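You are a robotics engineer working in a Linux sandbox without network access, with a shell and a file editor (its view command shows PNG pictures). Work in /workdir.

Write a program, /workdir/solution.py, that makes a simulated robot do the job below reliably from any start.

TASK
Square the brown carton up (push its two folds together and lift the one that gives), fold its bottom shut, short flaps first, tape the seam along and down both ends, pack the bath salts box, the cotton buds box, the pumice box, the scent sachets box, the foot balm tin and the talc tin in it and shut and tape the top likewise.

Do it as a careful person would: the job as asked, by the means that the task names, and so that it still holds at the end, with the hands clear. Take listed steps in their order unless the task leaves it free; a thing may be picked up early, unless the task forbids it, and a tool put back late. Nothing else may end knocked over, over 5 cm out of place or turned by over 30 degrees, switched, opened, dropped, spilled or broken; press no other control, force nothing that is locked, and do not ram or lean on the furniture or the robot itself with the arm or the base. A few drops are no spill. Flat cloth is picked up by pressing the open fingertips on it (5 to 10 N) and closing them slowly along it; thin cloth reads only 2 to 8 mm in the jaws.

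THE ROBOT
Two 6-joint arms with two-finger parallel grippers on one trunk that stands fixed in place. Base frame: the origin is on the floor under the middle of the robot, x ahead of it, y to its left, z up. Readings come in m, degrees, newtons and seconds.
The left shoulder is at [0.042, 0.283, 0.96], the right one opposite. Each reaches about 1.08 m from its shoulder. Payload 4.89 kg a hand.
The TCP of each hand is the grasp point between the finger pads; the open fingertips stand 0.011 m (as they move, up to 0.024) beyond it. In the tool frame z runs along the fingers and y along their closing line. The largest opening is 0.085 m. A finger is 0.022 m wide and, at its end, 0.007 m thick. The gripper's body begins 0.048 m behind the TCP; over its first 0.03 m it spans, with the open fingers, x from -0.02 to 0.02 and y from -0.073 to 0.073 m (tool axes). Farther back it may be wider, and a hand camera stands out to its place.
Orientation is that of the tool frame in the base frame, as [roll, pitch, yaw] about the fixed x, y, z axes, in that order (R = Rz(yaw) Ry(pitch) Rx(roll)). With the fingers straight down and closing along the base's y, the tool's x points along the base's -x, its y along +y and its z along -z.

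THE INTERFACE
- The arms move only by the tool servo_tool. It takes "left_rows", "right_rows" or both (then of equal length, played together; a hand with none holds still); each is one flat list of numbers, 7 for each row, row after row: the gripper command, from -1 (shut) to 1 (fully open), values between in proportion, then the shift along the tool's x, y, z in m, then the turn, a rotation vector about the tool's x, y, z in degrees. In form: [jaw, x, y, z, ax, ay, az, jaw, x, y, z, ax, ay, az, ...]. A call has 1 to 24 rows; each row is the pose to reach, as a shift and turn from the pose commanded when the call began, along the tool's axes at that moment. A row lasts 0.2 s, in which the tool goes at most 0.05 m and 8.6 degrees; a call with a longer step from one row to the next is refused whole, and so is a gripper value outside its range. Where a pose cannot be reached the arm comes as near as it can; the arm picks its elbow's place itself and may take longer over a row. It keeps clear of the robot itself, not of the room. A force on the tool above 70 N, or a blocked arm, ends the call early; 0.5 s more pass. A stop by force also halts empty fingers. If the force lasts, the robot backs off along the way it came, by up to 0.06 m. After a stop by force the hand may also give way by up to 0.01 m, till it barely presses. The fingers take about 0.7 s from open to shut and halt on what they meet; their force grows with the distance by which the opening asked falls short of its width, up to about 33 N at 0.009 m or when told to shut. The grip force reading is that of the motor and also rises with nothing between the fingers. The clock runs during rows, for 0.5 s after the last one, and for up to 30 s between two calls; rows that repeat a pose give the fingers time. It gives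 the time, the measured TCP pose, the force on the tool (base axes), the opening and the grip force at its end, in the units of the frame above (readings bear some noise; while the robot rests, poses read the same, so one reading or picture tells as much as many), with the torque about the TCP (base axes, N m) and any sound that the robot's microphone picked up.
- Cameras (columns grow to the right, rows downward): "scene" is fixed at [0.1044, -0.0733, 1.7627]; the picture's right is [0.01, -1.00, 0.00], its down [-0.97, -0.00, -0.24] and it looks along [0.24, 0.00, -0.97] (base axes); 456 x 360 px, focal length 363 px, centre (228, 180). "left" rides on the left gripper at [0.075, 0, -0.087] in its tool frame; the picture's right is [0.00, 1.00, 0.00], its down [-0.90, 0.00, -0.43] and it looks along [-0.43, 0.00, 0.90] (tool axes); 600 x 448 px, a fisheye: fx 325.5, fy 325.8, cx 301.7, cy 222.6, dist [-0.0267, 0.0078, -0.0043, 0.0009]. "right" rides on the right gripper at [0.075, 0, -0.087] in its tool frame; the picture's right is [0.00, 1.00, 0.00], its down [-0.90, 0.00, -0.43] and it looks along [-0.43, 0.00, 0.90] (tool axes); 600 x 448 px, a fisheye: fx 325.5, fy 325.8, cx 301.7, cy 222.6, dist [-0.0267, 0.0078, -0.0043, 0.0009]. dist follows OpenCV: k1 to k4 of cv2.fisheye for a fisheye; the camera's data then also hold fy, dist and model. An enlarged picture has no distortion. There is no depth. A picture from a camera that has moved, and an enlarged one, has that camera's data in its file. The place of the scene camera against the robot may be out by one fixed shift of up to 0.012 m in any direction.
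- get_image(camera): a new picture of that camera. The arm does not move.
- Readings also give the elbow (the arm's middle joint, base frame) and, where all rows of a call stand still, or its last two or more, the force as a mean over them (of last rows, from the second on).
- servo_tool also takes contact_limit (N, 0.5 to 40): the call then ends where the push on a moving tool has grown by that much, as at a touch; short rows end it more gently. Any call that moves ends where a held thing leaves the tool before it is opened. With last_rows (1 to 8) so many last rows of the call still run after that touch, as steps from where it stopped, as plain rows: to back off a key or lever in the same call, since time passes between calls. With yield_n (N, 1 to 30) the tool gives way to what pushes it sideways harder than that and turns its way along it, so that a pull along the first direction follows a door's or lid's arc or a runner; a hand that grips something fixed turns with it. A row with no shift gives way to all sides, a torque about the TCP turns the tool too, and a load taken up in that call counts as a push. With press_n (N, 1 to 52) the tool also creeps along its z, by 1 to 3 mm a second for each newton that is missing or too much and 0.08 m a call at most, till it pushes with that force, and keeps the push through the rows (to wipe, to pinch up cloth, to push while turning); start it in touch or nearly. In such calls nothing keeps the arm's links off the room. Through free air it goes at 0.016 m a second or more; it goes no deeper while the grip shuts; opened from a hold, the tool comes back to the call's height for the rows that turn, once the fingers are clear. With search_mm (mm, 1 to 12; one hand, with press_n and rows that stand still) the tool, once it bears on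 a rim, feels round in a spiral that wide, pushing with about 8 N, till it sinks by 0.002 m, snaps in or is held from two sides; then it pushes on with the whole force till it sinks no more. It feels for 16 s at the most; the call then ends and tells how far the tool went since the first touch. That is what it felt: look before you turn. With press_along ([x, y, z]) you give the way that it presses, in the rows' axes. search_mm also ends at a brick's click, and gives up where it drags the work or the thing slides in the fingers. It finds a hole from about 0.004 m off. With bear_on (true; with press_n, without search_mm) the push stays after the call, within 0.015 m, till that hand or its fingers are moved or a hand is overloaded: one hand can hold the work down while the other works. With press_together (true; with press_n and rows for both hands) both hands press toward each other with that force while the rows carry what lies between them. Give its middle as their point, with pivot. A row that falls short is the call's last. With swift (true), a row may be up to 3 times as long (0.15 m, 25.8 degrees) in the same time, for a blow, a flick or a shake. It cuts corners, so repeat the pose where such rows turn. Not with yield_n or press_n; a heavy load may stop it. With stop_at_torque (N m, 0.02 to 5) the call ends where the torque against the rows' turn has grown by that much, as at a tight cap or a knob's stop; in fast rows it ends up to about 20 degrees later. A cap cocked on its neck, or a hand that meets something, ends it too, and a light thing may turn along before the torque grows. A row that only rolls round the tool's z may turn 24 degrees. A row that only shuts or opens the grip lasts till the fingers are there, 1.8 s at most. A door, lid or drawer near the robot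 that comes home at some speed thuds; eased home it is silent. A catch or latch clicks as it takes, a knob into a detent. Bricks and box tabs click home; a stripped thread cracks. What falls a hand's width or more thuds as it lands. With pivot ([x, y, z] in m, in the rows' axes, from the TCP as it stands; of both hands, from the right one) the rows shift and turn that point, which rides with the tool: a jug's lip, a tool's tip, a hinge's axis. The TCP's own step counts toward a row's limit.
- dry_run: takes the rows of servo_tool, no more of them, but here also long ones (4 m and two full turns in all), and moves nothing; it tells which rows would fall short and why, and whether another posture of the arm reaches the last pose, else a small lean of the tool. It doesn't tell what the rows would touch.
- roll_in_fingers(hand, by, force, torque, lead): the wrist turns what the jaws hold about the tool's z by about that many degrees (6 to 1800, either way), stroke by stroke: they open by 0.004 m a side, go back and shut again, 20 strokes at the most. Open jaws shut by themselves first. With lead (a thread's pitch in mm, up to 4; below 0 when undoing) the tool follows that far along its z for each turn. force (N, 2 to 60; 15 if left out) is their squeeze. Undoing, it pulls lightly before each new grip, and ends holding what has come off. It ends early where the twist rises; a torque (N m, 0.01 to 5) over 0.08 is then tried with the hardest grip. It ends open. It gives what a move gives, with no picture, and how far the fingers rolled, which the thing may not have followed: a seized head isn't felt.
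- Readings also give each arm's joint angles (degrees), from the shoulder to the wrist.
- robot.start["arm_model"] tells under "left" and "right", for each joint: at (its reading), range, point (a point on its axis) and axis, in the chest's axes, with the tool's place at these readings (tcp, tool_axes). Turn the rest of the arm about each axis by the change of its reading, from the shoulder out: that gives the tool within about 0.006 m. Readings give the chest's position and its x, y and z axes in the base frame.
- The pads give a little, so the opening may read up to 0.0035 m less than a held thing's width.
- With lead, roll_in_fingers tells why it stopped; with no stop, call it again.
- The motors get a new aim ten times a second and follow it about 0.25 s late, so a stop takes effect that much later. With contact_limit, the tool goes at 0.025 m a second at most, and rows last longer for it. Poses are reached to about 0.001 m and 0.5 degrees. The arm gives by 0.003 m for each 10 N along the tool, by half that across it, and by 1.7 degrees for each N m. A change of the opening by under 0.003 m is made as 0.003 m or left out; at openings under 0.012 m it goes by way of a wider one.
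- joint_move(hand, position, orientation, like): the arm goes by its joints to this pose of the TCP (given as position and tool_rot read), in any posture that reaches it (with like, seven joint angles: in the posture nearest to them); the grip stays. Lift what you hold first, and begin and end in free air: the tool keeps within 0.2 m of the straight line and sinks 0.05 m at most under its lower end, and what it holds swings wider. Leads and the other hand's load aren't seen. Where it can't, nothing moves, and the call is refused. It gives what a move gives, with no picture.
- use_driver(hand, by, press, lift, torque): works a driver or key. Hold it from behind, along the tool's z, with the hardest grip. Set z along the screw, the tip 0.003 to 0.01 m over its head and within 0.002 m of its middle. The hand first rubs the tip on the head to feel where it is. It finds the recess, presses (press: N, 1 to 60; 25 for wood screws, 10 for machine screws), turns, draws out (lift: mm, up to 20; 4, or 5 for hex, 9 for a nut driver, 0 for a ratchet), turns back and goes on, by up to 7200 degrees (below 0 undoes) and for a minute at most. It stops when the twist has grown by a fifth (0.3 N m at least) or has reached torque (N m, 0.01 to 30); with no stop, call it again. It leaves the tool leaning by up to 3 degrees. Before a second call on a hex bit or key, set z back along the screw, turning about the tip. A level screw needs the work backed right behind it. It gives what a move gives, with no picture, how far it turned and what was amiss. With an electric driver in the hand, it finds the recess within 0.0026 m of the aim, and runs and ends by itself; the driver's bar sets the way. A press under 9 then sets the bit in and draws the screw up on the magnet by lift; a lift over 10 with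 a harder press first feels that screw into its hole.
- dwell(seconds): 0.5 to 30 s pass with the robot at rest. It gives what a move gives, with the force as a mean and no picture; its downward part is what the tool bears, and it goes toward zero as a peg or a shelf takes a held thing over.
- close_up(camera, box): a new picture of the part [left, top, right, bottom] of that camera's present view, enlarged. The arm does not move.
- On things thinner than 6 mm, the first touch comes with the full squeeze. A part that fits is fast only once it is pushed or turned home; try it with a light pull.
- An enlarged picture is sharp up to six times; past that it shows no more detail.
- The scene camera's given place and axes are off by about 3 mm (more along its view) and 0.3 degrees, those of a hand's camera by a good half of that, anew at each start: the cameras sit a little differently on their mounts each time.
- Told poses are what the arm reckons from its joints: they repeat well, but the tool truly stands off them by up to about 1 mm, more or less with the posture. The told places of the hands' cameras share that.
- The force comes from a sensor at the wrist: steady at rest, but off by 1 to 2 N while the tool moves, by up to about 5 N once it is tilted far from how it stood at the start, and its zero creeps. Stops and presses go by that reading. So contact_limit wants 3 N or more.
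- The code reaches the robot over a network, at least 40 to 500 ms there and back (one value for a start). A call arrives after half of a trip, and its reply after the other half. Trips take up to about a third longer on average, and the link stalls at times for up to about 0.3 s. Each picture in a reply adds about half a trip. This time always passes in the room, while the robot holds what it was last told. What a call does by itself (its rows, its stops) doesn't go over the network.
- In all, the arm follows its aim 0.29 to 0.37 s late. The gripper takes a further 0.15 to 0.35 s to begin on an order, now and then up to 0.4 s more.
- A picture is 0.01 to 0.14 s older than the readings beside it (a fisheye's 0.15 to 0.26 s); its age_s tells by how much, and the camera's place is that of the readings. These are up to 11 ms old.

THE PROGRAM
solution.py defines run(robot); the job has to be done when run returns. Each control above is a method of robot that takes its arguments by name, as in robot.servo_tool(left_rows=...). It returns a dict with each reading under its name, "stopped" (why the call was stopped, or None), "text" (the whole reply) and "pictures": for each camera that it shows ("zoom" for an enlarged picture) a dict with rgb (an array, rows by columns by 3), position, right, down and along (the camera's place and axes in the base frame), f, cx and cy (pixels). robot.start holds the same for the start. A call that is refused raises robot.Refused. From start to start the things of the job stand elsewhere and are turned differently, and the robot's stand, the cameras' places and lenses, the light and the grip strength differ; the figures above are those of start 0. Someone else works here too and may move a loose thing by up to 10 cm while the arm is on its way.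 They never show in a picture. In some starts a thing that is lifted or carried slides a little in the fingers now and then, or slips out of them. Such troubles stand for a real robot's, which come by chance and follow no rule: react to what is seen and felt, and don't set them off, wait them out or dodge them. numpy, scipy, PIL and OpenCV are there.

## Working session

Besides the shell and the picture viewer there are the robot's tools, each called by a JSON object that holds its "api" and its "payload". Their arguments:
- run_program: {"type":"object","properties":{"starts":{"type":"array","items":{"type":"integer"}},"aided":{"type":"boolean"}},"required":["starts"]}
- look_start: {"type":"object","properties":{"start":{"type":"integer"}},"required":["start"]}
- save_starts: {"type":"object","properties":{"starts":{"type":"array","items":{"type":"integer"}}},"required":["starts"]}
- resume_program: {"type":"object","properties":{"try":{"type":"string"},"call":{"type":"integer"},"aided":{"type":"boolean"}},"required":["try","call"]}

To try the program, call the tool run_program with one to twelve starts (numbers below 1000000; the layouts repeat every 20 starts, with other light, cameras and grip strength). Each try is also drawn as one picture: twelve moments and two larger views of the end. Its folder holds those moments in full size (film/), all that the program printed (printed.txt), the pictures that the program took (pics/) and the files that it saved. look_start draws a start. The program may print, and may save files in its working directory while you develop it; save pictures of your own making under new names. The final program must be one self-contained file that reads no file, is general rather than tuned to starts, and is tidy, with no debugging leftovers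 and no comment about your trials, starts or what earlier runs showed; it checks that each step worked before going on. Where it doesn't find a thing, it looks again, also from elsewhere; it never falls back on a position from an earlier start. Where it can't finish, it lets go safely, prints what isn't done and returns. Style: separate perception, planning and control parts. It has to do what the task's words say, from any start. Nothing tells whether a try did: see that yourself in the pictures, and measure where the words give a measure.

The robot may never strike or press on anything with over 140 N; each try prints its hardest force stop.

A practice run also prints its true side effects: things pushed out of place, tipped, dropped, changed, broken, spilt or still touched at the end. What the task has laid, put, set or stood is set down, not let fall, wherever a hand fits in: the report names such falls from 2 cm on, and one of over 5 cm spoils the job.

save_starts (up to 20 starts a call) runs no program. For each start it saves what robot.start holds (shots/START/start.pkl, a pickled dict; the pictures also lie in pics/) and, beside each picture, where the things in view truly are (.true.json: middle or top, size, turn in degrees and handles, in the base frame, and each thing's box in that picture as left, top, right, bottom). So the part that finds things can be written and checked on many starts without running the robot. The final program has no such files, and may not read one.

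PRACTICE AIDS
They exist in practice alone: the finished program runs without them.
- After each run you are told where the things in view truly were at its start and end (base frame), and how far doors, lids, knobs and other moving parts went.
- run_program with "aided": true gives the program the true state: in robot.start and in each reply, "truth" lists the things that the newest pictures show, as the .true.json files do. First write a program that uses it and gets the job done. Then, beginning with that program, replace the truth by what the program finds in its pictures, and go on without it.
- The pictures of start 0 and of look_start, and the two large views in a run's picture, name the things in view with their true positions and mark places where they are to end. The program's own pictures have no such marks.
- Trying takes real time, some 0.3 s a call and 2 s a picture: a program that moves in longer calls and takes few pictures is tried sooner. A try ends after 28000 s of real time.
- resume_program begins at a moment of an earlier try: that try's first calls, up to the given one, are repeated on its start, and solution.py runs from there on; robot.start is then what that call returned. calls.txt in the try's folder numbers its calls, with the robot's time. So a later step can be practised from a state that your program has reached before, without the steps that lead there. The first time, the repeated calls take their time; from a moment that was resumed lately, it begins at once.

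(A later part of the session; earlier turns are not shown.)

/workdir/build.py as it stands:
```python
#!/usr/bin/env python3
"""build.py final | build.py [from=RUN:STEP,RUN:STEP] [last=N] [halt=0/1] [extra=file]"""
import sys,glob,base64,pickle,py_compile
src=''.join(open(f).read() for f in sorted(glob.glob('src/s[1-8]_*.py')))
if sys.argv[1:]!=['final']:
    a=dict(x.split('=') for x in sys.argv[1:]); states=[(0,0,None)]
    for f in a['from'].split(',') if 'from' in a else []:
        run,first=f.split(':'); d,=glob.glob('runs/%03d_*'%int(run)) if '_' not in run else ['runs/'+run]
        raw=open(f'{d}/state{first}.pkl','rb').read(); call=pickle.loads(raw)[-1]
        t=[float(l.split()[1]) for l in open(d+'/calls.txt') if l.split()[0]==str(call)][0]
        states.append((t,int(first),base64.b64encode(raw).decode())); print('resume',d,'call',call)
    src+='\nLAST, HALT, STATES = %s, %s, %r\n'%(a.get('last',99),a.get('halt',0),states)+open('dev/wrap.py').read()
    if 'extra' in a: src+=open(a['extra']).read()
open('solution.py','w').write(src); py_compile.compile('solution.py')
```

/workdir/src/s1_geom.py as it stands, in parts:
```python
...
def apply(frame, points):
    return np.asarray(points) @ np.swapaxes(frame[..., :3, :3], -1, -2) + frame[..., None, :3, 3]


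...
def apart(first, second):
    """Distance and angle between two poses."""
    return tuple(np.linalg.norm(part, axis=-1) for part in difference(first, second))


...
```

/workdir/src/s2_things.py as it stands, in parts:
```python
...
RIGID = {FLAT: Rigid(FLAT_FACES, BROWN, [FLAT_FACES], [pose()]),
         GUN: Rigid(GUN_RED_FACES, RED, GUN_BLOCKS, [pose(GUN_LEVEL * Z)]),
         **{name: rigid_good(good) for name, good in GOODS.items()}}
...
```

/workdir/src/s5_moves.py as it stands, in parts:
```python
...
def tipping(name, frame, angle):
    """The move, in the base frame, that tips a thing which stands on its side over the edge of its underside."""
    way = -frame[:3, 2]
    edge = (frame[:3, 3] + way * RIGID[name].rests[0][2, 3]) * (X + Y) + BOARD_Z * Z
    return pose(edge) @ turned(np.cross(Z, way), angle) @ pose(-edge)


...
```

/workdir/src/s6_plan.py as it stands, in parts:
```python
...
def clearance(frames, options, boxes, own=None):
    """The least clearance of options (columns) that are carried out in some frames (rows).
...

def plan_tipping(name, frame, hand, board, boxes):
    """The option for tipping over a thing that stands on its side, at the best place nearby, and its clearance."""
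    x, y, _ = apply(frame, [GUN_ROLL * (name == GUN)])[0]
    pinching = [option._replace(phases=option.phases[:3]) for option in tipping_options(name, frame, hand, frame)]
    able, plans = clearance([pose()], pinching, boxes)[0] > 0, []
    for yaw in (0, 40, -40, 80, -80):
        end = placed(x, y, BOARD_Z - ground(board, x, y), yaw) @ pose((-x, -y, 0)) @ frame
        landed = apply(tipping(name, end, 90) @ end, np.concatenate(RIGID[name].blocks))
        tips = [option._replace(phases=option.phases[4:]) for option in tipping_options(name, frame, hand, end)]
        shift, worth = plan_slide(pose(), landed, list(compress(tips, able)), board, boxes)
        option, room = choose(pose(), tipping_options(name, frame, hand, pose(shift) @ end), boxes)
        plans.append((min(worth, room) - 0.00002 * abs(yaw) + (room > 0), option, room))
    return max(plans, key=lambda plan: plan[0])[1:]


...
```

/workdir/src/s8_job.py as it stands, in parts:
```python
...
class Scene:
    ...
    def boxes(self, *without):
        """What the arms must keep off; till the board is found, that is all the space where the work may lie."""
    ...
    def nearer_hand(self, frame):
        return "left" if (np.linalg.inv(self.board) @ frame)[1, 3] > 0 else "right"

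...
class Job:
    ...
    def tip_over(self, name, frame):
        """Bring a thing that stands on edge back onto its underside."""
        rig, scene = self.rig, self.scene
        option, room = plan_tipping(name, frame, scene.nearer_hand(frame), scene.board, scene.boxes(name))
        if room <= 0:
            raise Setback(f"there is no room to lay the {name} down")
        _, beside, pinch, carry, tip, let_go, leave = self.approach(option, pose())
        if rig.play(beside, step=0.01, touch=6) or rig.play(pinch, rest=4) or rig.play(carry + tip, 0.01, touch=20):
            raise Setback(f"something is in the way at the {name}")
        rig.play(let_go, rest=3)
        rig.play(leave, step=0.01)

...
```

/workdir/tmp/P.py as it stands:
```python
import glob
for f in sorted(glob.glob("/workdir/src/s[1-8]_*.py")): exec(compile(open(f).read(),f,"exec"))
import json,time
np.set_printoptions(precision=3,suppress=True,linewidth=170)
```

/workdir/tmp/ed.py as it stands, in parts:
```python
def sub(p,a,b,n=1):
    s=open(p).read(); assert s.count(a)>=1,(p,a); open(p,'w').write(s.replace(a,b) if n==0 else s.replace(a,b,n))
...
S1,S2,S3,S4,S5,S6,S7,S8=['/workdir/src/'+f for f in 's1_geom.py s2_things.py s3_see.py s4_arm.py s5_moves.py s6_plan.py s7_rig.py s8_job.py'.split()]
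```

```bash
cd /workdir && cat runs/070_start98/printed.txt; grep -v "find_carton\|look/travel\|MSG.*camera" runs/070_start98/log.txt | cut -c1-190 | head -120
```

```text
363 1189 === STEP 16
371 1216 near sup 0.00 tape gun [700. 100.] 0.0
371 1216 search sup 0.90 merit 0.97 up 1.00 tape gun [451.9 363.7] 4.2 (1.0s)
375 1224 near sup 0.85 tape gun [448.6 366.9] -3.8
375 1224 search sup 0.86 merit 2.68 up 1.00 tape gun [448.6 366.8] -3.8 (1.6s)
377 1231 near sup 0.76 tape gun [447.3 368.5] -3.4
378 1233 tape/tape/take_gun l z807 e0.5 F[0.  0.  0.8] T[ 0.3 -0.2  0.4] o55.3 g0
379 1235 tape/tape/take_gun l z777 e0.7 F[-0.1 -0.3  0.3] T[ 0.7 -0.2  0.4] o55.3 g0
380 1237 tape/tape/take_gun/grip l z778 e0.7 F[-1.1 -0.8  1.1] T[ 1.3 -1.9  0.2] o21.9 g38
381 1237 gauge du -0.0 dw -0.0 
382 1242 tape/tape/take_gun l z832 e0.7 F[ 1.   2.6 -3.9] T[-0.6  2.8 -1. ] o21.9 g38
383 1244 tape/tape/take_gun l z902 e0.6 F[ 1.5  2.3 -3.6] T[-0.2  3.  -1.6] o21.9 g38
384 1249   MSG heard: thud
384 1249   MSG stopped in row 8 (left hand): the held thing left the tool; the commanded pose is now the measured one
384 1249 SETBACK <run_path>.Setback: stopped in row 8 (left hand): the held thing left the tool; the commanded pose is now the measured one ['tape', 'tape', 'lay_strip', 'approach', 'travel'
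385 1252 empty_hands/let_go/grip l z1068 e0.1 F[1.6 3.3 1.5] T[ 2.7 -0.6 -2.5] o84.8 g0
388 1256 search sup 0.30 merit -0.13 up 1.00 tape gun [621.5 375.8] 105.5 (1.2s)
399 1281 near sup 0.00 tape gun [497.6 184.5] 0.0
399 1281 search sup 0.87 merit 1.64 up 0.00 tape gun [660.5 178.2] 1.0 (1.0s)
403 1290 near sup 0.63 tape gun [645.1 170.7] -3.7
403 1290 search sup 0.83 merit 1.22 up 0.00 tape gun [641.1 171.7] -1.5 (1.2s)
403 1290 plan_carry 41 [382.7  82.9] -110 roll -360 [[30, 28, 1, -1], [0, 28, 1, 1]] (5.6s)
406 1308   route ok crossing ['left'] [-0.2  0.2 -0.1 -0.2  0.  -0.4 -0.  -0.4  0.1 -0.4 -0.3 -0.2]
407 1312 ight/make_gun_room/make_way/carry/come_beside l z813 e0.6 F[1.2 1.8 1.2] T[-0.6  1.3 -1. ] o54.7 g0 r z814 e0.7 F[ 0.4  0.6 -0.5] T[-0.5  0.6  0.6] o54.7 g0
411 1316 set_right/make_gun_room/make_way/carry l z812 e3.0 F[ 6.   9.3 -0.4] T[-0.9  0.7  2.9] o55.3 g1 r z814 e2.4 F[-4.9 -8.2  0.2] T[-0.2  0.3  3.3] o55.3 g2
412 1318 set_right/make_gun_room/make_way/carry l z812 e3.8 F[ 8.1 11.3 -0.8] T[-1.4  1.   3.7] o55.3 g2 r z814 e3.1 F[-5.9 -9.7  0.7] T[-0.6  0.8  4.1] o55.6 g3
413 1320 set_right/make_gun_room/make_way/carry l z812 e4.4 F[10.  13.8 -1.1] T[-0.8  1.   4. ] o55.6 g2 r z814 e3.5 F[ -7.5 -11.9   1.4] T[-0.7  1.4  5. ] o55.6 g3
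414 1322 set_right/make_gun_room/make_way/carry l z819 e3.9 F[ 8.5 13.4 -1.2] T[0.4 1.3 1.2] o55.6 g2 r z818 e4.4 F[ -6.2 -11.6  -3.1] T[-1.9  2.   5.6] o55.6 g2
415 1324 set_right/make_gun_room/make_way/carry l z813 e4.6 F[ 8.9 14.3 -0.6] T[-0.1  1.3  2.9] o55.6 g2 r z814 e3.4 F[ -6.8 -11.3   2.3] T[-0.9  1.1  4.8] o55.6 g3
416 1326 set_right/make_gun_room/make_way/carry l z814 e1.1 F[1.1 1.1 0.8] T[-0.1  1.  -1. ] o54.7 g0 r z814 e0.5 F[ 0.7  0.5 -1.1] T[0.2 0.8 0.8] o54.7 g0
417 1327 set_right/make_gun_room/make_way/carry l z863 e0.4 F[0.8 1.9 0.7] T[-1.   0.7 -1. ] o54.7 g0 r z864 e0.8 F[ 0.6  0.3 -1.3] T[0.4 0.6 0.6] o54.7 g0
419 1337   route ok crossing ['left'] [ 0.   0.1 -0.1 -0.2  0.   0.   0.2  0.1  0.1  0.4  0.3  0.2]
421 1337 plan_tipping room 12 style None (7.8s)
423 1355 set_right/tip_over l z932 e1.1 F[ 0.3 -0.2  0.3] T[0.5 0.  0.3] o58.8 g0
424 1357 set_right/tip_over l z931 e1.1 F[-0.3 -0.4  0.4] T[ 1.5 -1.5  0.2] o34.0 g38
426 1374 set_right/tip_over l z898 e1.8 F[-0.6 -0.7 -2.6] T[1.3 5.3 0.8] o34.0 g38
427 1376 set_right/tip_over l z898 e0.7 F[-1.  -0.6  0.4] T[-0.4  0.6  0.6] o46.4 g0
428 1378 set_right/tip_over l z946 e1.2 F[-0.5 -0.5  0.8] T[-0.5  0.6  0.4] o46.4 g0
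433 1388 near sup 0.08 tape gun [655.3 161.9] 2.3
433 1388 search sup 0.86 merit 2.01 up 1.00 tape gun [495.8 292.4] -37.9 (1.4s)
437 1397 near sup 0.81 tape gun [496.3 293.6] -37.9
437 1397 search sup 0.83 merit 2.17 up 1.00 tape gun [496.3 293.7] -37.8 (1.4s)
439 1402 near sup 0.88 tape gun [492.6 297.3] -38.1
440 1404 set_right/take_gun l z806 e0.7 F[-0.5 -0.4  1. ] T[ 0.9 -0.7  0.6] o55.3 g0
441 1406 set_right/take_gun l z777 e0.4 F[-0.2 -0.2  0.5] T[ 0.4 -0.5  0.5] o55.3 g0
442 1409 set_right/take_gun/grip l z777 e0.5 F[-0.8 -0.6  0.6] T[-0.8 -1.6 -0.4] o21.9 g38
443 1409 gauge du -0.0 dw -0.0 
444 1413 set_right/take_gun l z832 e0.9 F[ 1.   1.6 -3.2] T[2.1 1.4 0.2] o21.9 g38
445 1415 set_right/take_gun l z902 e0.4 F[ 0.9  1.9 -3.8] T[1.5 2.  0.5] o21.9 g37
446 1415 gauge du 0.0 dw -0.2 
448 1420 set_right/empty_hands/put_gun_down l z835 e0.4 F[ 1.3  2.8 -2.5] T[ 1.2  2.9 -1.2] o21.9 g38
449 1424 set_right/empty_hands/put_gun_down l z781 e0.9 F[-0.6 -0.7 -1. ] T[-1.2 -2.1 -0.1] o21.9 g38
450 1426   MSG stopped in row 4 (left hand): the force on the tool changed by as much as was asked; the commanded pose now lies on the row's line, as far along as the tool got
450 1426 set_right/empty_hands/put_gun_down/put_down l z778 e0.0 F[ 0.  -0.2 -3.6] T[-0.7  1.6  0.1] o21.9 g37
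451 1428 empty_hands/put_gun_down/put_down/let_go/grip l z778 e0.2 F[ 0.2 -0.3  0.5] T[0.3 0.3 0.5] o55.6 g0
452 1430 set_right/empty_hands/put_gun_down/put_down l z848 e1.0 F[-0.3 -0.1 -0.2] T[ 0.2 -0.6  0.4] o55.6 g0
456 1438 near sup 0.88 tape gun [450.1 369.7] -4.0
456 1438 search sup 0.86 merit 2.50 up 1.00 tape gun [450.1 369.6] -3.9 (1.8s)
460 1445 near sup 0.92 tape gun [451.6 367.1] -3.5
460 1445 search sup 0.93 merit 2.50 up 1.00 tape gun [451.6 367.1] -3.6 (1.9s)
460 1445 plan_carry 40 [472.7  82.2] -120 roll -360 [[0, 48, -1, 1], [0, 28, 1, 1]] (9.2s)
463 1468 tape/tape/make_way/carry/come_beside l z807 e0.5 F[0.6 2.1 0.8] T[-0.7  0.   0.4] o55.3 g0 r z814 e0.5 F[-0.4  0.   0.2] T[-0.2 -0.5  0.2] o54.7 g0
467 1473 tape/tape/make_way/carry l z807 e3.1 F[ 6.   9.3 -2.3] T[0.  0.5 3.4] o55.9 g2 r z814 e2.3 F[-4.9 -8.3 -0.1] T[0.  0.2 3.4] o55.3 g2
468 1475 tape/tape/make_way/carry l z807 e4.0 F[ 7.1 11.  -2.4] T[-0.3  0.4  4.3] o55.9 g2 r z814 e3.3 F[-5.5 -9.7  0.5] T[0.2 0.5 4. ] o55.6 g3
469 1476 tape/tape/make_way/carry l z808 e4.7 F[ 7.7 11.6 -2.2] T[0.4 0.  4.1] o55.9 g3 r z814 e4.0 F[ -7.5 -10.7   1.2] T[0.3 0.7 4.7] o55.6 g3
470 1479 tape/tape/make_way/carry l z814 e5.2 F[ 9.4 10.9 -2. ] T[ 0.5 -0.9  4.6] o55.3 g3 r z819 e3.7 F[-9.4 -8.7 -3.1] T[-2.4  0.3  4.5] o55.6 g3
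471 1481 tape/tape/make_way/carry l z808 e5.3 F[ 9.9 11.8 -1.5] T[ 1.2 -0.5  4.2] o55.3 g3 r z814 e3.5 F[ -9.7 -10.1   1.4] T[-0.1  1.4  5.1] o55.6 g4
472 1483 tape/tape/make_way/carry l z807 e0.8 F[0.5 1.4 0.6] T[-0.3 -0.5  0.4] o54.1 g0 r z814 e0.3 F[-0.1  0.2 -1.2] T[ 0.4 -0.3  0.4] o54.7 g0
473 1484 tape/tape/make_way/carry l z857 e0.7 F[ 0.5  1.4 -0.2] T[-1.2  0.   0.6] o54.1 g0 r z864 e1.0 F[ 0.2  0.6 -1.5] T[ 0.1 -0.1  0.3] o54.7 g0
478 1493 near sup 0.85 tape gun [446.6 369.4] -3.7
479 1495 tape/tape/take_gun l z808 e1.0 F[-0.4  0.5  0.4] T[-0.7 -0.8  0.6] o55.3 g0
480 1497 tape/tape/take_gun l z777 e0.8 F[-0.5 -0.2  0.4] T[ 0.4 -0.9  0.6] o55.3 g0
481 1500 tape/tape/take_gun/grip l z777 e0.9 F[-0.6 -0.6  0.7] T[ 0.2 -2.4 -0.4] o21.9 g38
482 1500 gauge du -0.0 dw -0.0 
483 1504 tape/tape/take_gun l z832 e0.3 F[ 1.2  2.7 -3.4] T[-0.1  2.8 -1.3] o21.9 g37
484 1506 tape/tape/take_gun l z902 e0.6 F[ 1.   2.7 -3.7] T[-0.7  2.7 -0.7] o21.9 g38
486 1514   route ok crossing ['left'] [-0.1  0.4  0.3  1.3  0.3 -0.8 -0.1  0.1 -0.  -0.   0.  -0.1]
487 1514 gauge du -0.6 dw -0.4 
491 1521 tape/tape/lay_strip/hold_down r z873 e5.1 F[-0.8  0.1  9.1] T[-0.7 -0.6  0.6] o82.8 g4
492 1525 tape/tape/lay_strip/hold_down bear z862 F[-2.7 -1.9 22.2] T[-1.3  1.2  0.2]
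493 1528 tape/tape/lay_strip/land/go l z908 e0.8 F[ 0.8  1.9 -2. ] T[ 0.6  3.2 -2.4] o21.9 g38
494 1529 tape/tape/lay_strip/land/go l z908 e0.8 F[ 0.8  2.8 -1.9] T[ 0.4  3.2 -3.4] o21.9 g38
494 1529   ROLLER land offset [-3.  0.  0.]
495 1531 tape/tape/lay_strip/press/go l z913 e1.9 F[-1.6 -1.1 -2.9] T[-4.4  4.8 -2.3] o21.9 g38
496 1533   MSG heard: snap, rip
496 1533 tape/tape/lay_strip/press/go l z921 e1.6 F[-1.  -1.3 -2.6] T[-3.8  4.9 -2.5] o21.9 g38
497 1535 tape/tape/lay_strip/press/go l z943 e1.4 F[-0.9 -0.9 -2.7] T[-3.5  4.8 -2.2] o21.9 g38
498 1537 tape/tape/lay_strip/press/go l z944 e2.3 F[-1.3 -1.5 -2.5] T[-4.2  5.1 -2.7] o21.9 g38
499 1540 tape/tape/lay_strip/press/go l z966 e1.6 F[-1.5 -2.2 -2.7] T[-4.9  5.8 -1.8] o21.9 g38
499 1540   ROLLER press offset [-1.6  0.   0. ]
500 1544 tape/tape/lay_strip/go l z1023 e0.3 F[ 0.8  1.8 -1.9] T[ 1.2  2.7 -2.4] o21.9 g38
501 1546 tape/tape/lay_strip/land/go l z1022 e0.5 F[ 0.5  1.8 -1.8] T[ 1.3  2.8 -2.2] o21.9 g37
502 1548 tape/tape/lay_strip/land/go l z1025 e0.6 F[ 0.7  2.  -2. ] T[ 1.3  2.6 -2.7] o21.9 g38
502 1548   ROLLER land offset [-1.6  0.   3. ]
503 1550 tape/tape/lay_strip/press/go l z1014 e1.5 F[0.3 1.8 2.5] T[ 4.9  1.1 -2.9] o21.9 g39
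504 1552 tape/tape/lay_strip/press/go l z1012 e1.6 F[0.6 1.9 3.8] T[ 6.3 -0.7 -3.4] o21.9 g38
505 1554 tape/tape/lay_strip/press/go l z1012 e1.2 F[1.  2.  2.7] T[ 6.4  0.1 -3. ] o21.9 g38
506 1556 tape/tape/lay_strip/press/go l z1011 e2.1 F[1.1 1.1 4.8] T[ 7.2 -0.7 -3.3] o21.9 g38
507 1558 tape/tape/lay_strip/press/go l z1010 e1.4 F[0.5 1.5 5.3] T[ 7.5 -0.2 -3. ] o21.9 g38
507 1558   ROLLER press offset [-1.6  0.  -0.5]
508 1561 tape/tape/lay_strip/back_off r z911 e12.1 F[ 0.5  0.1 -1.8] T[0.  0.7 0.3] o85.0 g0
512 1577 tape/tape/lay_strip/hold_down r z881 e0.1 F[-1.1  0.3 -1.3] T[-0.2 -0.4  0.6] o12.8 g0
513 1580 tape/tape/lay_strip/hold_down bear z878 F[-5.  -1.7 23.4] T[-1.1  2.6  0.9]
514 1582 tape/tape/lay_strip/press/go l z1010 e0.9 F[1.6 2.4 3.3] T[ 7.  -1.6 -3.5] o22.4 g38
515 1584 tape/tape/lay_strip/press/go l z1010 e1.9 F[0.9 1.  5.7] T[ 7.9 -0.9 -2.5] o22.4 g38
516 1586 tape/tape/lay_strip/press/go l z1013 e1.4 F[0.9 1.2 6. ] T[ 8.1 -2.1 -3. ] o22.4 g38
517 1589 tape/tape/lay_strip/press/go l z1017 e1.8 F[0.1 1.1 5. ] T[ 6.3 -1.3 -2.3] o22.4 g37
518 1592 tape/tape/lay_strip/press/go l z1020 e1.4 F[0.6 1.2 5.3] T[ 6.2 -2.  -3. ] o22.4 g38
519 1594 tape/tape/lay_strip/press/go l z1024 e1.8 F[0.2 1.1 5.7] T[ 6.7 -0.2 -2.5] o22.4 g38
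520 1597 tape/tape/lay_strip/press/go l z1027 e1.4 F[0.  1.1 6.2] T[ 6.  -1.8 -2.3] o22.4 g38
521 1600 tape/tape/lay_strip/press/go l z1029 e1.5 F[0.4 2.  5.3] T[ 6.1 -1.8 -2.9] o22.4 g38
521 1600   ROLLER press offset [-1.6  0.  -1.6]
521 1600   ROLLER refit offset [-2.7  0.   0. ]
522 1602 tape/tape/lay_strip/press/go l z1031 e1.8 F[0.5 1.1 5.3] T[ 5.1 -1.2 -2.6] o22.4 g38
522 1602   ROLLER press offset [-2.7  0.   0. ]
524 1616 tape/tape/lay_strip/go l z934 e3.3 F[ 2.8  5.1 -1.1] T[ 7.3  0.  -2.3] o21.9 g38
525 1618 tape/tape/lay_strip/land/go l z934 e3.3 F[ 2.5  5.2 -1.4] T[ 7.3 -0.3 -2.1] o21.9 g37
526 1620 tape/tape/lay_strip/land/go l z933 e3.4 F[ 0.6  2.  -1.6] T[ 4.4  1.3 -2.5] o21.9 g37
527 1622 tape/tape/lay_strip/land/go l z934 e2.7 F[ 0.6  1.5 -1.9] T[ 4.1  1.1 -1.9] o21.9 g38
527 1622   ROLLER land offset [3.3 0.  0. ]
```

View /workdir/runs/070_start98/film.png

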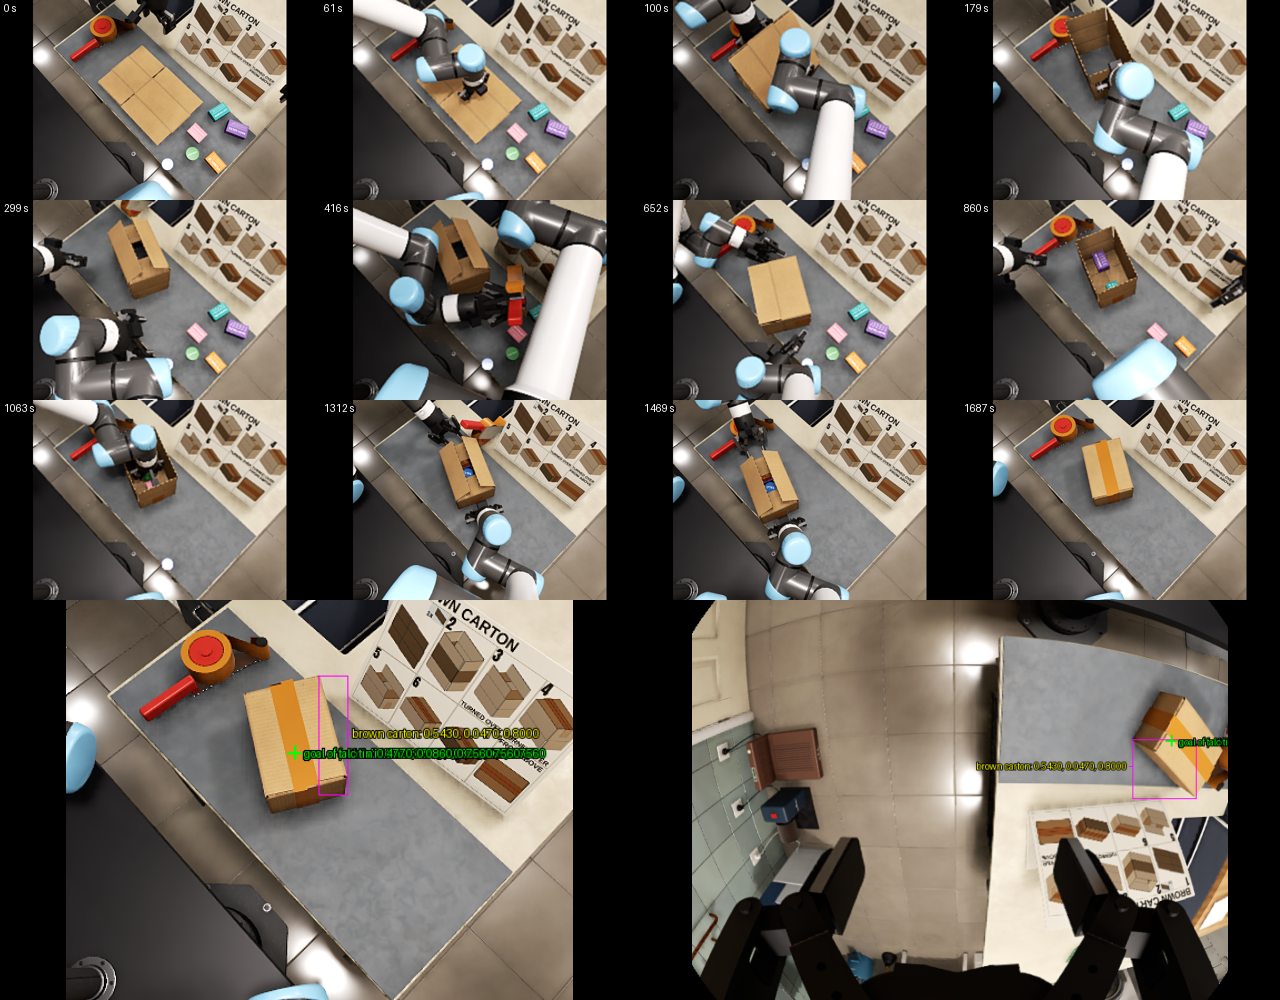

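```bash
cd /workdir; cat tmp/gmc.py; cat tmp/ed.py; grep -n "def apart" -A5 src/s1_geom.py; grep -n "def tipping(" -A12 src/s5_moves.py
```

```text
"""Monte Carlo: can set_right bring a fallen gun home? kinematics only."""
exec(open('tmp/pt.py').read())
import sys,glob,os,traceback
if os.environ.get('VAR'): exec(open(os.environ['VAR']).read())
STATES=[f for f in sorted(glob.glob('runs/05[5-9]*/state6.pkl')+glob.glob('runs/06[0-2]*/state6.pkl')+glob.glob('runs/05[5-9]*/state17.pkl')+glob.glob('runs/06[0-2]*/state17.pkl'))]
class R:
    start=pickle.load(open('shots/0/start.pkl','rb'))
    class Refused(Exception): pass
def setup(i):
    rng=np.random.default_rng(i); f=STATES[rng.integers(len(STATES))]
    board,frames,c,_,g,packed,_=pickle.load(open(f,'rb')); job=Job(R); sc=job.scene
    sc.board,sc.frames,sc.carton,job.packed=board,dict(frames),Carton(*c),packed; job.gun_grip=g[0]; sc.places=g[3]; job.homes=dict(g[2]) or {GUN:frames[GUN]}
    home=job.homes[GUN]; del sc.frames[GUN]
    for _ in range(1000):
        p=apply(board,[(rng.uniform(-0.17,0.19 if i<100 else 0.26),rng.uniform(0.05,0.43),0)])[0]; yaw=yaw_of(home)+rng.normal(10,40); k=rng.random()
        fr=placed(p[0],p[1],BOARD_Z+GUN_LEVEL,yaw) if k<0.15 else on_roll(board,p[0],p[1],yaw,48.6 if k<0.55 else -21)
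        balls=carried(fr,GUN_BALLS)
        if box_gap(balls,sc.boxes())>0: break
    return f,job,fr
def sim(i,verbose=False):
    f,job,fr=setup(i); sc=job.scene; true=[fr]; story=[]; b=np.linalg.inv(sc.board)
    def desc(F): c=apply(b@F,[GUN_ROLL])[0]; return '(%.0f,%.0f y%.0f %s)'%(c[0]*1e3,c[1]*1e3,yaw_of(b@F),'flat' if upright(F) else 'up' if F[2,0]<-0.3 else 'down')
    def locate(n): sc.frames[GUN]=true[0]
    sc.locate=locate; sc.locate_carton=lambda:None; sc.frames[GUN]=fr
    def carry(end,styles): story.append('carry'); sc.carton=end
    job.carry=carry
    exec(open('tmp/gmc_acts.py').read(),globals()); patch(job,true,story,desc)
    t0=time.time()
    try: job.set_right(GUN); res='OK'
    except (Setback,ValueError) as e: res='FAIL %s @%s'%(e,[x.name for x in traceback.extract_tb(sys.exc_info()[2])][2:4])
    print(i,f[5:-4],'b%.2f'%sc.board[0,3],desc(fr),' '.join(story),res,'%.0fs'%(time.time()-t0),flush=True)
if __name__=='__main__':
    for i in eval(sys.argv[1]): sim(i)
def sub(p,a,b,n=1):
    s=open(p).read(); assert s.count(a)>=1,(p,a); open(p,'w').write(s.replace(a,b) if n==0 else s.replace(a,b,n))
def cut(p,a,b,new):
    s=open(p).read(); i=s.index(a); j=s.index(b,i); open(p,'w').write(s[:i]+new+s[j:])
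S1,S2,S3,S4,S5,S6,S7,S8=['/workdir/src/'+f for f in 's1_geom.py s2_things.py s3_see.py s4_arm.py s5_moves.py s6_plan.py s7_rig.py s8_job.py'.split()]
71:def apart(first, second):
72-    """Distance and angle between two poses."""
73-    return tuple(np.linalg.norm(part, axis=-1) for part in difference(first, second))
74-
75-
76-def outline(faces, count=10):
375:def tipping(name, frame, angle):
376-    """The move, in the base frame, that tips a thing which stands on its side over the edge of its underside."""
377-    way = -frame[:3, 2]
378-    edge = (frame[:3, 3] + way * RIGID[name].rests[0][2, 3]) * (X + Y) + BOARD_Z * Z
379-    return pose(edge) @ turned(np.cross(Z, way), angle) @ pose(-edge)
380-
381-
382-def pinches(name, frame):
383-    """The hand, open and shut, at each place where a thing that stands on its side can be pinched from above."""
384-    if name == GUN:
385-        roll, *handle = apply(frame, [GUN_ROLL, HANDLE + 0.025 * X, HANDLE - 0.02 * X])
386-        places = [(roll + 0.015 * Z, 2 * GUN_LEVEL, 0.012)]
387-        places += [(point - 0.008 * Z, 2 * HANDLE_HALF[2], 0.012) for point in handle]
```

```bash
cd /workdir && cat tmp/gmc_acts.py; cat tmp/pt.py; export OMP_NUM_THREADS=1 OPENBLAS_NUM_THREADS=1; (timeout 560 python3 tmp/gmc.py "range(100,120)" > tmp/ga.txt 2>&1 &  timeout 560 python3 tmp/gmc.py "range(120,140)" > tmp/gb.txt 2>&1; wait); cat tmp/ga.txt tmp/gb.txt | cut -c1-260
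```

```text
def patch(job,true,story,desc):
    sc=job.scene
    def take():
        o=job.pick_option(sc.frames[GUN],gun_options(job.gun_grip,sc.frames[GUN]),GUN); story.append('take'); true[0]=job.homes[GUN]
    job.take_gun=take
    def drag(name,shift):
        job.pick_option(true[0],drag_options(name,shift),name); true[0]=true[0]@pose(shift); story.append('drag'+desc(true[0]))
    job.drag=drag
    def tip(name,frame):
        hand=sc.nearer_hand(frame)
        o,room=plan_tipping(name,frame,hand,sc.board,sc.boxes(name))
        if room<=0: raise Setback('no room to lay')
        end=o.phases[4][0][hand].tool@np.linalg.inv(o.phases[2][0][hand].tool)@frame
        true[0]=tipping(name,end,90)@end; story.append('tip%s%.0f'%('R' if o.phases[2][0][hand].opening>0.04 else 'H',room*1e3)+desc(true[0]))
    job.tip_over=tip
exec(open('tmp/P.py').read())
import pickle
L=json.load(open('tmp/layouts.json'))
def balls_of(r):
    out=[]
    for h in HANDS:
        a=Arm(h,np.delete(r[h+'_joint angles'],2),r[h+'_opening']); out+= [a.links,a.end]
    return np.concatenate(out)
def draw(view,faces,im=None,col=(0,255,0)):
    if im is None: im=np.nan_to_num(view.rgb[:,:,::-1],nan=60).astype(np.uint8).copy()
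    for poly in view.project(outline(faces).reshape(len(faces),-1,3)): cv2.polylines(im,[np.int32(np.clip(poly,-3000,3000)*16)],True,col,1,cv2.LINE_AA,4)
    return im
def loadpic(f):
    d=json.load(open(f[:-4]+'.json')); d['rgb']=cv2.imread(f)[:,:,::-1].copy(); return d
def err(frame,t,sym=180):
    return '%.0f,%.0f,%.1f'%((frame[0,3]-t['centre'][0])*1e3,(frame[1,3]-t['centre'][1])*1e3,(yaw_of(frame)-t['yaw']+sym/2)%sym-sym/2)
100 059_start90/state6 b0.66 (86,350 y36 down) tipH21(60,277 y-25 flat) take OK 24s
101 055_start73/state17 b0.39 (-15,348 y38 up) tipH21(-18,267 y47 flat) drag(40,212 y47 flat) carry take OK 21s
102 056_start74/state6 b0.67 (82,363 y-35 down) tipR25(28,276 y-56 flat) take OK 22s
103 056_start78/state17 b0.44 (-125,160 y-17 down) tipR19(-84,176 y-78 flat) take OK 5s
104 059_start82/state6 b0.67 (154,329 y-4 down) tipH23(64,263 y-25 flat) take OK 19s
105 055_start72/state17 b0.41 (-81,386 y39 down) tipR20(10,323 y18 flat) take OK 8s
106 056_start78/state17 b0.44 (-146,292 y-35 down) tipR15(-104,251 y-96 flat) take OK 5s
107 055_start65/state17 b0.45 (35,241 y79 up) tipR25(14,275 y128 flat) drag(14,275 y128 flat) drag(14,275 y128 flat) drag(14,275 y128 flat) drag(14,275 y128 flat) drag(14,275 y128 flat) FAIL the tape gun does not come to lie as it should @[] 34s
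108 055_start54/state17 b0.67 (-137,231 y-2 up) tipH25(-49,228 y46 flat) drag(-43,278 y46 flat) carry take OK 31s
109 056_start78/state17 b0.44 (192,335 y-43 down) tipH22(67,274 y-24 flat) take OK 31s
110 056_start79/state6 b0.41 (50,321 y7 up) take OK 0s
111 056_start75/state6 b0.45 (-123,353 y39 up) tipR25(-3,287 y127 flat) carry take OK 39s
112 055_start69/state17 b0.45 (224,375 y17 flat) take OK 0s
113 055_start72/state6 b0.41 (-105,105 y-82 up) tipH21(-50,182 y-113 flat) take OK 17s
114 055_start68/state17 b0.45 (-109,215 y43 down) tipR14(6,266 y22 flat) carry take OK 23s
115 056_start80/state6 b0.40 (-119,288 y-1 up) tipR18(-99,245 y88 flat) carry take OK 25s
116 055_start70/state6 b0.67 (207,414 y-59 up)  FAIL the hands do not fit there in any way @['tip', 'plan_tipping'] 1s
117 055_start67/state17 b0.81 (-102,280 y69 up) take OK 0s
118 056_start60/state6 b0.40 (-154,306 y20 up) tipR15(-96,280 y69 flat) carry drag(-51,230 y69 flat) carry take OK 30s
119 056_start74/state17 b0.67 (145,361 y-2 down) tipR25(58,280 y-23 flat) take OK 14s
120 055_start73/state6 b0.39 (-145,145 y-20 down) tipR10(-96,145 y-81 flat) drag(12,232 y-81 flat) take OK 8s
121 055_start71/state6 b0.50 (-42,363 y-35 down) tipH17(25,282 y-16 flat) take OK 32s
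122 060_start75/state6 b0.45 (-94,193 y50 down) tipR11(-74,253 y69 flat) carry take OK 25s
123 055_start54/state6 b0.67 (-147,134 y16 up) take OK 0s
124 060_start90/state17 b0.66 (168,418 y-39 down)  FAIL the hands do not fit there in any way @['tip', 'plan_tipping'] 0s
125 056_start74/state6 b0.67 (166,349 y-47 up)  FAIL the hands do not fit there in any way @['tip', 'plan_tipping'] 1s
126 055_start72/state6 b0.41 (-126,360 y50 up) tipR25(-64,298 y99 flat) take OK 21s
127 056_start76/state6 b0.56 (-80,164 y-12 up) take OK 0s
128 059_start82/state6 b0.67 (59,242 y30 flat) carry take OK 5s
129 056_start78/state17 b0.44 (-69,391 y-2 down) tipR21(10,327 y17 flat) take OK 8s
130 059_start86/state17 b0.66 (-136,166 y16 down) tipR18(-21,171 y35 flat) drag(-11,227 y35 flat) carry take OK 41s
131 056_start75/state17 b0.45 (209,349 y-44 down) tipR25(22,293 y-145 flat) take OK 28s
132 060_start75/state6 b0.45 (176,333 y2 down) tipR18(96,270 y-59 flat) take OK 36s
133 056_start77/state17 b0.44 (-68,363 y-68 down) tipH14(-92,243 y-89 flat) take OK 18s
134 059_start91/state17 b0.50 (47,257 y-10 up) take OK 0s
135 056_start75/state6 b0.45 (-49,392 y-44 up) take OK 0s
136 062_start98/state6 b0.44 (-140,94 y71 down) carry tipR14(-115,203 y90 flat) carry take OK 30s
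137 056_start76/state17 b0.56 (-52,212 y8 up) take OK 0s
138 056_start81/state17 b0.45 (168,263 y-35 down) tipR25(44,267 y-136 flat) take OK 28s
139 056_start74/state6 b0.67 (79,104 y-30 down) tipH25(88,97 y-51 flat) take OK 27s
```

```bash
cd /workdir && python3 - <<'EOF'
exec(open('tmp/ed.py').read())
sub(S6,'''def plan_tipping(name, frame, hand, board, boxes):
    """The option for tipping over a thing that stands on its side, at the best place nearby, and its clearance."""
''','''def plan_tipping(name, frame, hand, board, boxes, home=None):
    """The option for tipping over a thing that stands on its side, at the best place nearby, and its clearance.

    A thing that has a home should come to lie turned much as it does there.
    """
''')
sub(S6,'''        landed = apply(tipping(name, end, 90) @ end, np.concatenate(RIGID[name].blocks))
''','''        lying = tipping(name, end, 90) @ end
        landed = apply(lying, np.concatenate(RIGID[name].blocks))
''')
sub(S6,'''        plans.append((min(worth, room) - 0.00002 * abs(yaw) + (room > 0), option, room))
''','''        turning = abs(yaw) + (0 if home is None else 3 * apart(home, lying)[1])
        plans.append((min(worth, room) - 0.00002 * turning + (room > 0), option, room))
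''')
sub(S8,'''        rig, scene = self.rig, self.scene
        option, room = plan_tipping(name, frame, scene.nearer_hand(frame), scene.board, scene.boxes(name))
''','''        rig, scene, home = self.rig, self.scene, self.homes.get(name)
        option, room = plan_tipping(name, frame, scene.nearer_hand(frame), scene.board, scene.boxes(name), home)
''')
sub('tmp/gmc_acts.py','sc.boxes(name))','sc.boxes(name),job.homes.get(name))')
EOF
cat tmp/P.py | head -5; export OMP_NUM_THREADS=1 OPENBLAS_NUM_THREADS=1; (timeout 560 python3 tmp/gmc.py "range(100,120)" > tmp/ga.txt 2>&1 &  timeout 560 python3 tmp/gmc.py "range(120,140)" > tmp/gb.txt 2>&1; wait); cat tmp/ga.txt tmp/gb.txt | cut -c1-260
```

```text
import glob
for f in sorted(glob.glob("/workdir/src/s[1-8]_*.py")): exec(compile(open(f).read(),f,"exec"))
import json,time
np.set_printoptions(precision=3,suppress=True,linewidth=170)
100 059_start90/state6 b0.66 (86,350 y36 down) tipH21(60,277 y-25 flat) take OK 25s
101 055_start73/state17 b0.39 (-15,348 y38 up) tipH21(-18,267 y47 flat) drag(40,212 y47 flat) carry take OK 21s
102 056_start74/state6 b0.67 (82,363 y-35 down) tipR25(53,289 y-16 flat) take OK 22s
103 056_start78/state17 b0.44 (-125,160 y-17 down) tipR13(-24,233 y42 flat) carry take OK 10s
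104 059_start82/state6 b0.67 (154,329 y-4 down) tipH23(64,263 y-25 flat) take OK 19s
105 055_start72/state17 b0.41 (-81,386 y39 down) tipR20(10,323 y18 flat) take OK 9s
106 056_start78/state17 b0.44 (-146,292 y-35 down) tipR6(1,255 y24 flat) carry take OK 10s
107 055_start65/state17 b0.45 (35,241 y79 up) tipH21(-47,239 y48 flat) carry take OK 35s
108 055_start54/state17 b0.67 (-137,231 y-2 up) tipH25(-49,228 y46 flat) drag(-43,278 y46 flat) carry take OK 32s
109 056_start78/state17 b0.44 (192,335 y-43 down) tipH22(67,274 y-24 flat) take OK 30s
110 056_start79/state6 b0.41 (50,321 y7 up) take OK 0s
111 056_start75/state6 b0.45 (-123,353 y39 up) tipR21(-45,342 y47 flat) carry take OK 40s
112 055_start69/state17 b0.45 (224,375 y17 flat) take OK 0s
113 055_start72/state6 b0.41 (-105,105 y-82 up) tipH25(-48,84 y47 flat) take OK 17s
114 055_start68/state17 b0.45 (-109,215 y43 down) tipR14(6,266 y22 flat) carry take OK 23s
115 056_start80/state6 b0.40 (-119,288 y-1 up) tipH12(-51,287 y48 flat) FAIL the arms have no room @['drag', 'pick_option'] 22s
116 055_start70/state6 b0.67 (207,414 y-59 up)  FAIL the hands do not fit there in any way @['tip', 'plan_tipping'] 1s
117 055_start67/state17 b0.81 (-102,280 y69 up) take OK 0s
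118 056_start60/state6 b0.40 (-154,306 y20 up) tipR15(-96,280 y69 flat) carry drag(-51,230 y69 flat) carry take OK 29s
119 056_start74/state17 b0.67 (145,361 y-2 down) tipR25(58,280 y-23 flat) take OK 14s
120 055_start73/state6 b0.39 (-145,145 y-20 down) tipR10(-96,145 y-81 flat) drag(12,232 y-81 flat) take OK 8s
121 055_start71/state6 b0.50 (-42,363 y-35 down) tipH17(25,282 y-16 flat) take OK 33s
122 060_start75/state6 b0.45 (-94,193 y50 down) tipR14(27,261 y29 flat) carry take OK 26s
123 055_start54/state6 b0.67 (-147,134 y16 up) take OK 0s
124 060_start90/state17 b0.66 (168,418 y-39 down)  FAIL the hands do not fit there in any way @['tip', 'plan_tipping'] 0s
125 056_start74/state6 b0.67 (166,349 y-47 up)  FAIL the hands do not fit there in any way @['tip', 'plan_tipping'] 1s
126 055_start72/state6 b0.41 (-126,360 y50 up) tipR25(-82,281 y59 flat) drag(20,218 y59 flat) carry take OK 24s
127 056_start76/state6 b0.56 (-80,164 y-12 up) take OK 0s
128 059_start82/state6 b0.67 (59,242 y30 flat) carry take OK 5s
129 056_start78/state17 b0.44 (-69,391 y-2 down) tipR21(10,327 y17 flat) take OK 8s
130 059_start86/state17 b0.66 (-136,166 y16 down) tipR18(-21,171 y35 flat) drag(-11,227 y35 flat) carry take OK 40s
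131 056_start75/state17 b0.45 (209,349 y-44 down) tipR16(84,308 y-25 flat) take OK 28s
132 060_start75/state6 b0.45 (176,333 y2 down) tipH13(58,302 y-19 flat) OK 36s
133 056_start77/state17 b0.44 (-68,363 y-68 down) tipR17(29,294 y-9 flat) take OK 17s
134 059_start91/state17 b0.50 (47,257 y-10 up) take OK 0s
135 056_start75/state6 b0.45 (-49,392 y-44 up) take OK 0s
136 062_start98/state6 b0.44 (-140,94 y71 down) carry tipR14(-115,203 y90 flat) carry take OK 30s
137 056_start76/state17 b0.56 (-52,212 y8 up) take OK 0s
138 056_start81/state17 b0.45 (168,263 y-35 down) tipH12(55,242 y-16 flat) take OK 27s
139 056_start74/state6 b0.67 (79,104 y-30 down) tipH12(44,102 y-11 flat) carry take OK 27s
```

```bash
cd /workdir && python3 - <<'EOF'
exec(open('tmp/ed.py').read())
sub(S6,'''    A thing that has a home should come to lie turned much as it does there.
''','''    A thing that has a home should come to lie within a quarter turn of how it lies there.
''')
sub(S6,'''3 * apart(home, lying)[1])''','''10 * max(apart(home, lying)[1] - 90, 0))''')
EOF
export OMP_NUM_THREADS=1 OPENBLAS_NUM_THREADS=1; (timeout 560 python3 tmp/gmc.py "(103,106,107,111,113)" > tmp/ga.txt 2>&1 &  timeout 560 python3 tmp/gmc.py "(115,126,131,138)" > tmp/gb.txt 2>&1; wait); cat tmp/ga.txt tmp/gb.txt | cut -c1-260; ./build.py final; awk 'length>120' solution.py; rm -rf tmp/src_v17; cp -r src tmp/src_v17; cp solution.py tmp/solution_v17_final.py
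```

```text
103 056_start78/state17 b0.44 (-125,160 y-17 down) tipR19(-84,176 y-78 flat) take OK 5s
106 056_start78/state17 b0.44 (-146,292 y-35 down) tipR6(1,255 y24 flat) carry take OK 9s
107 055_start65/state17 b0.45 (35,241 y79 up) tipH21(-47,239 y48 flat) carry take OK 35s
111 056_start75/state6 b0.45 (-123,353 y39 up) tipR21(-45,342 y47 flat) carry take OK 40s
113 055_start72/state6 b0.41 (-105,105 y-82 up) tipH25(-48,84 y47 flat) take OK 18s
115 056_start80/state6 b0.40 (-119,288 y-1 up) tipR18(-99,245 y88 flat) carry take OK 25s
126 055_start72/state6 b0.41 (-126,360 y50 up) tipR25(-82,281 y59 flat) drag(20,218 y59 flat) carry take OK 24s
131 056_start75/state17 b0.45 (209,349 y-44 down) tipH22(113,290 y-65 flat) take OK 29s
138 056_start81/state17 b0.45 (168,263 y-35 down) tipR24(92,286 y-56 flat) take OK 27s
```

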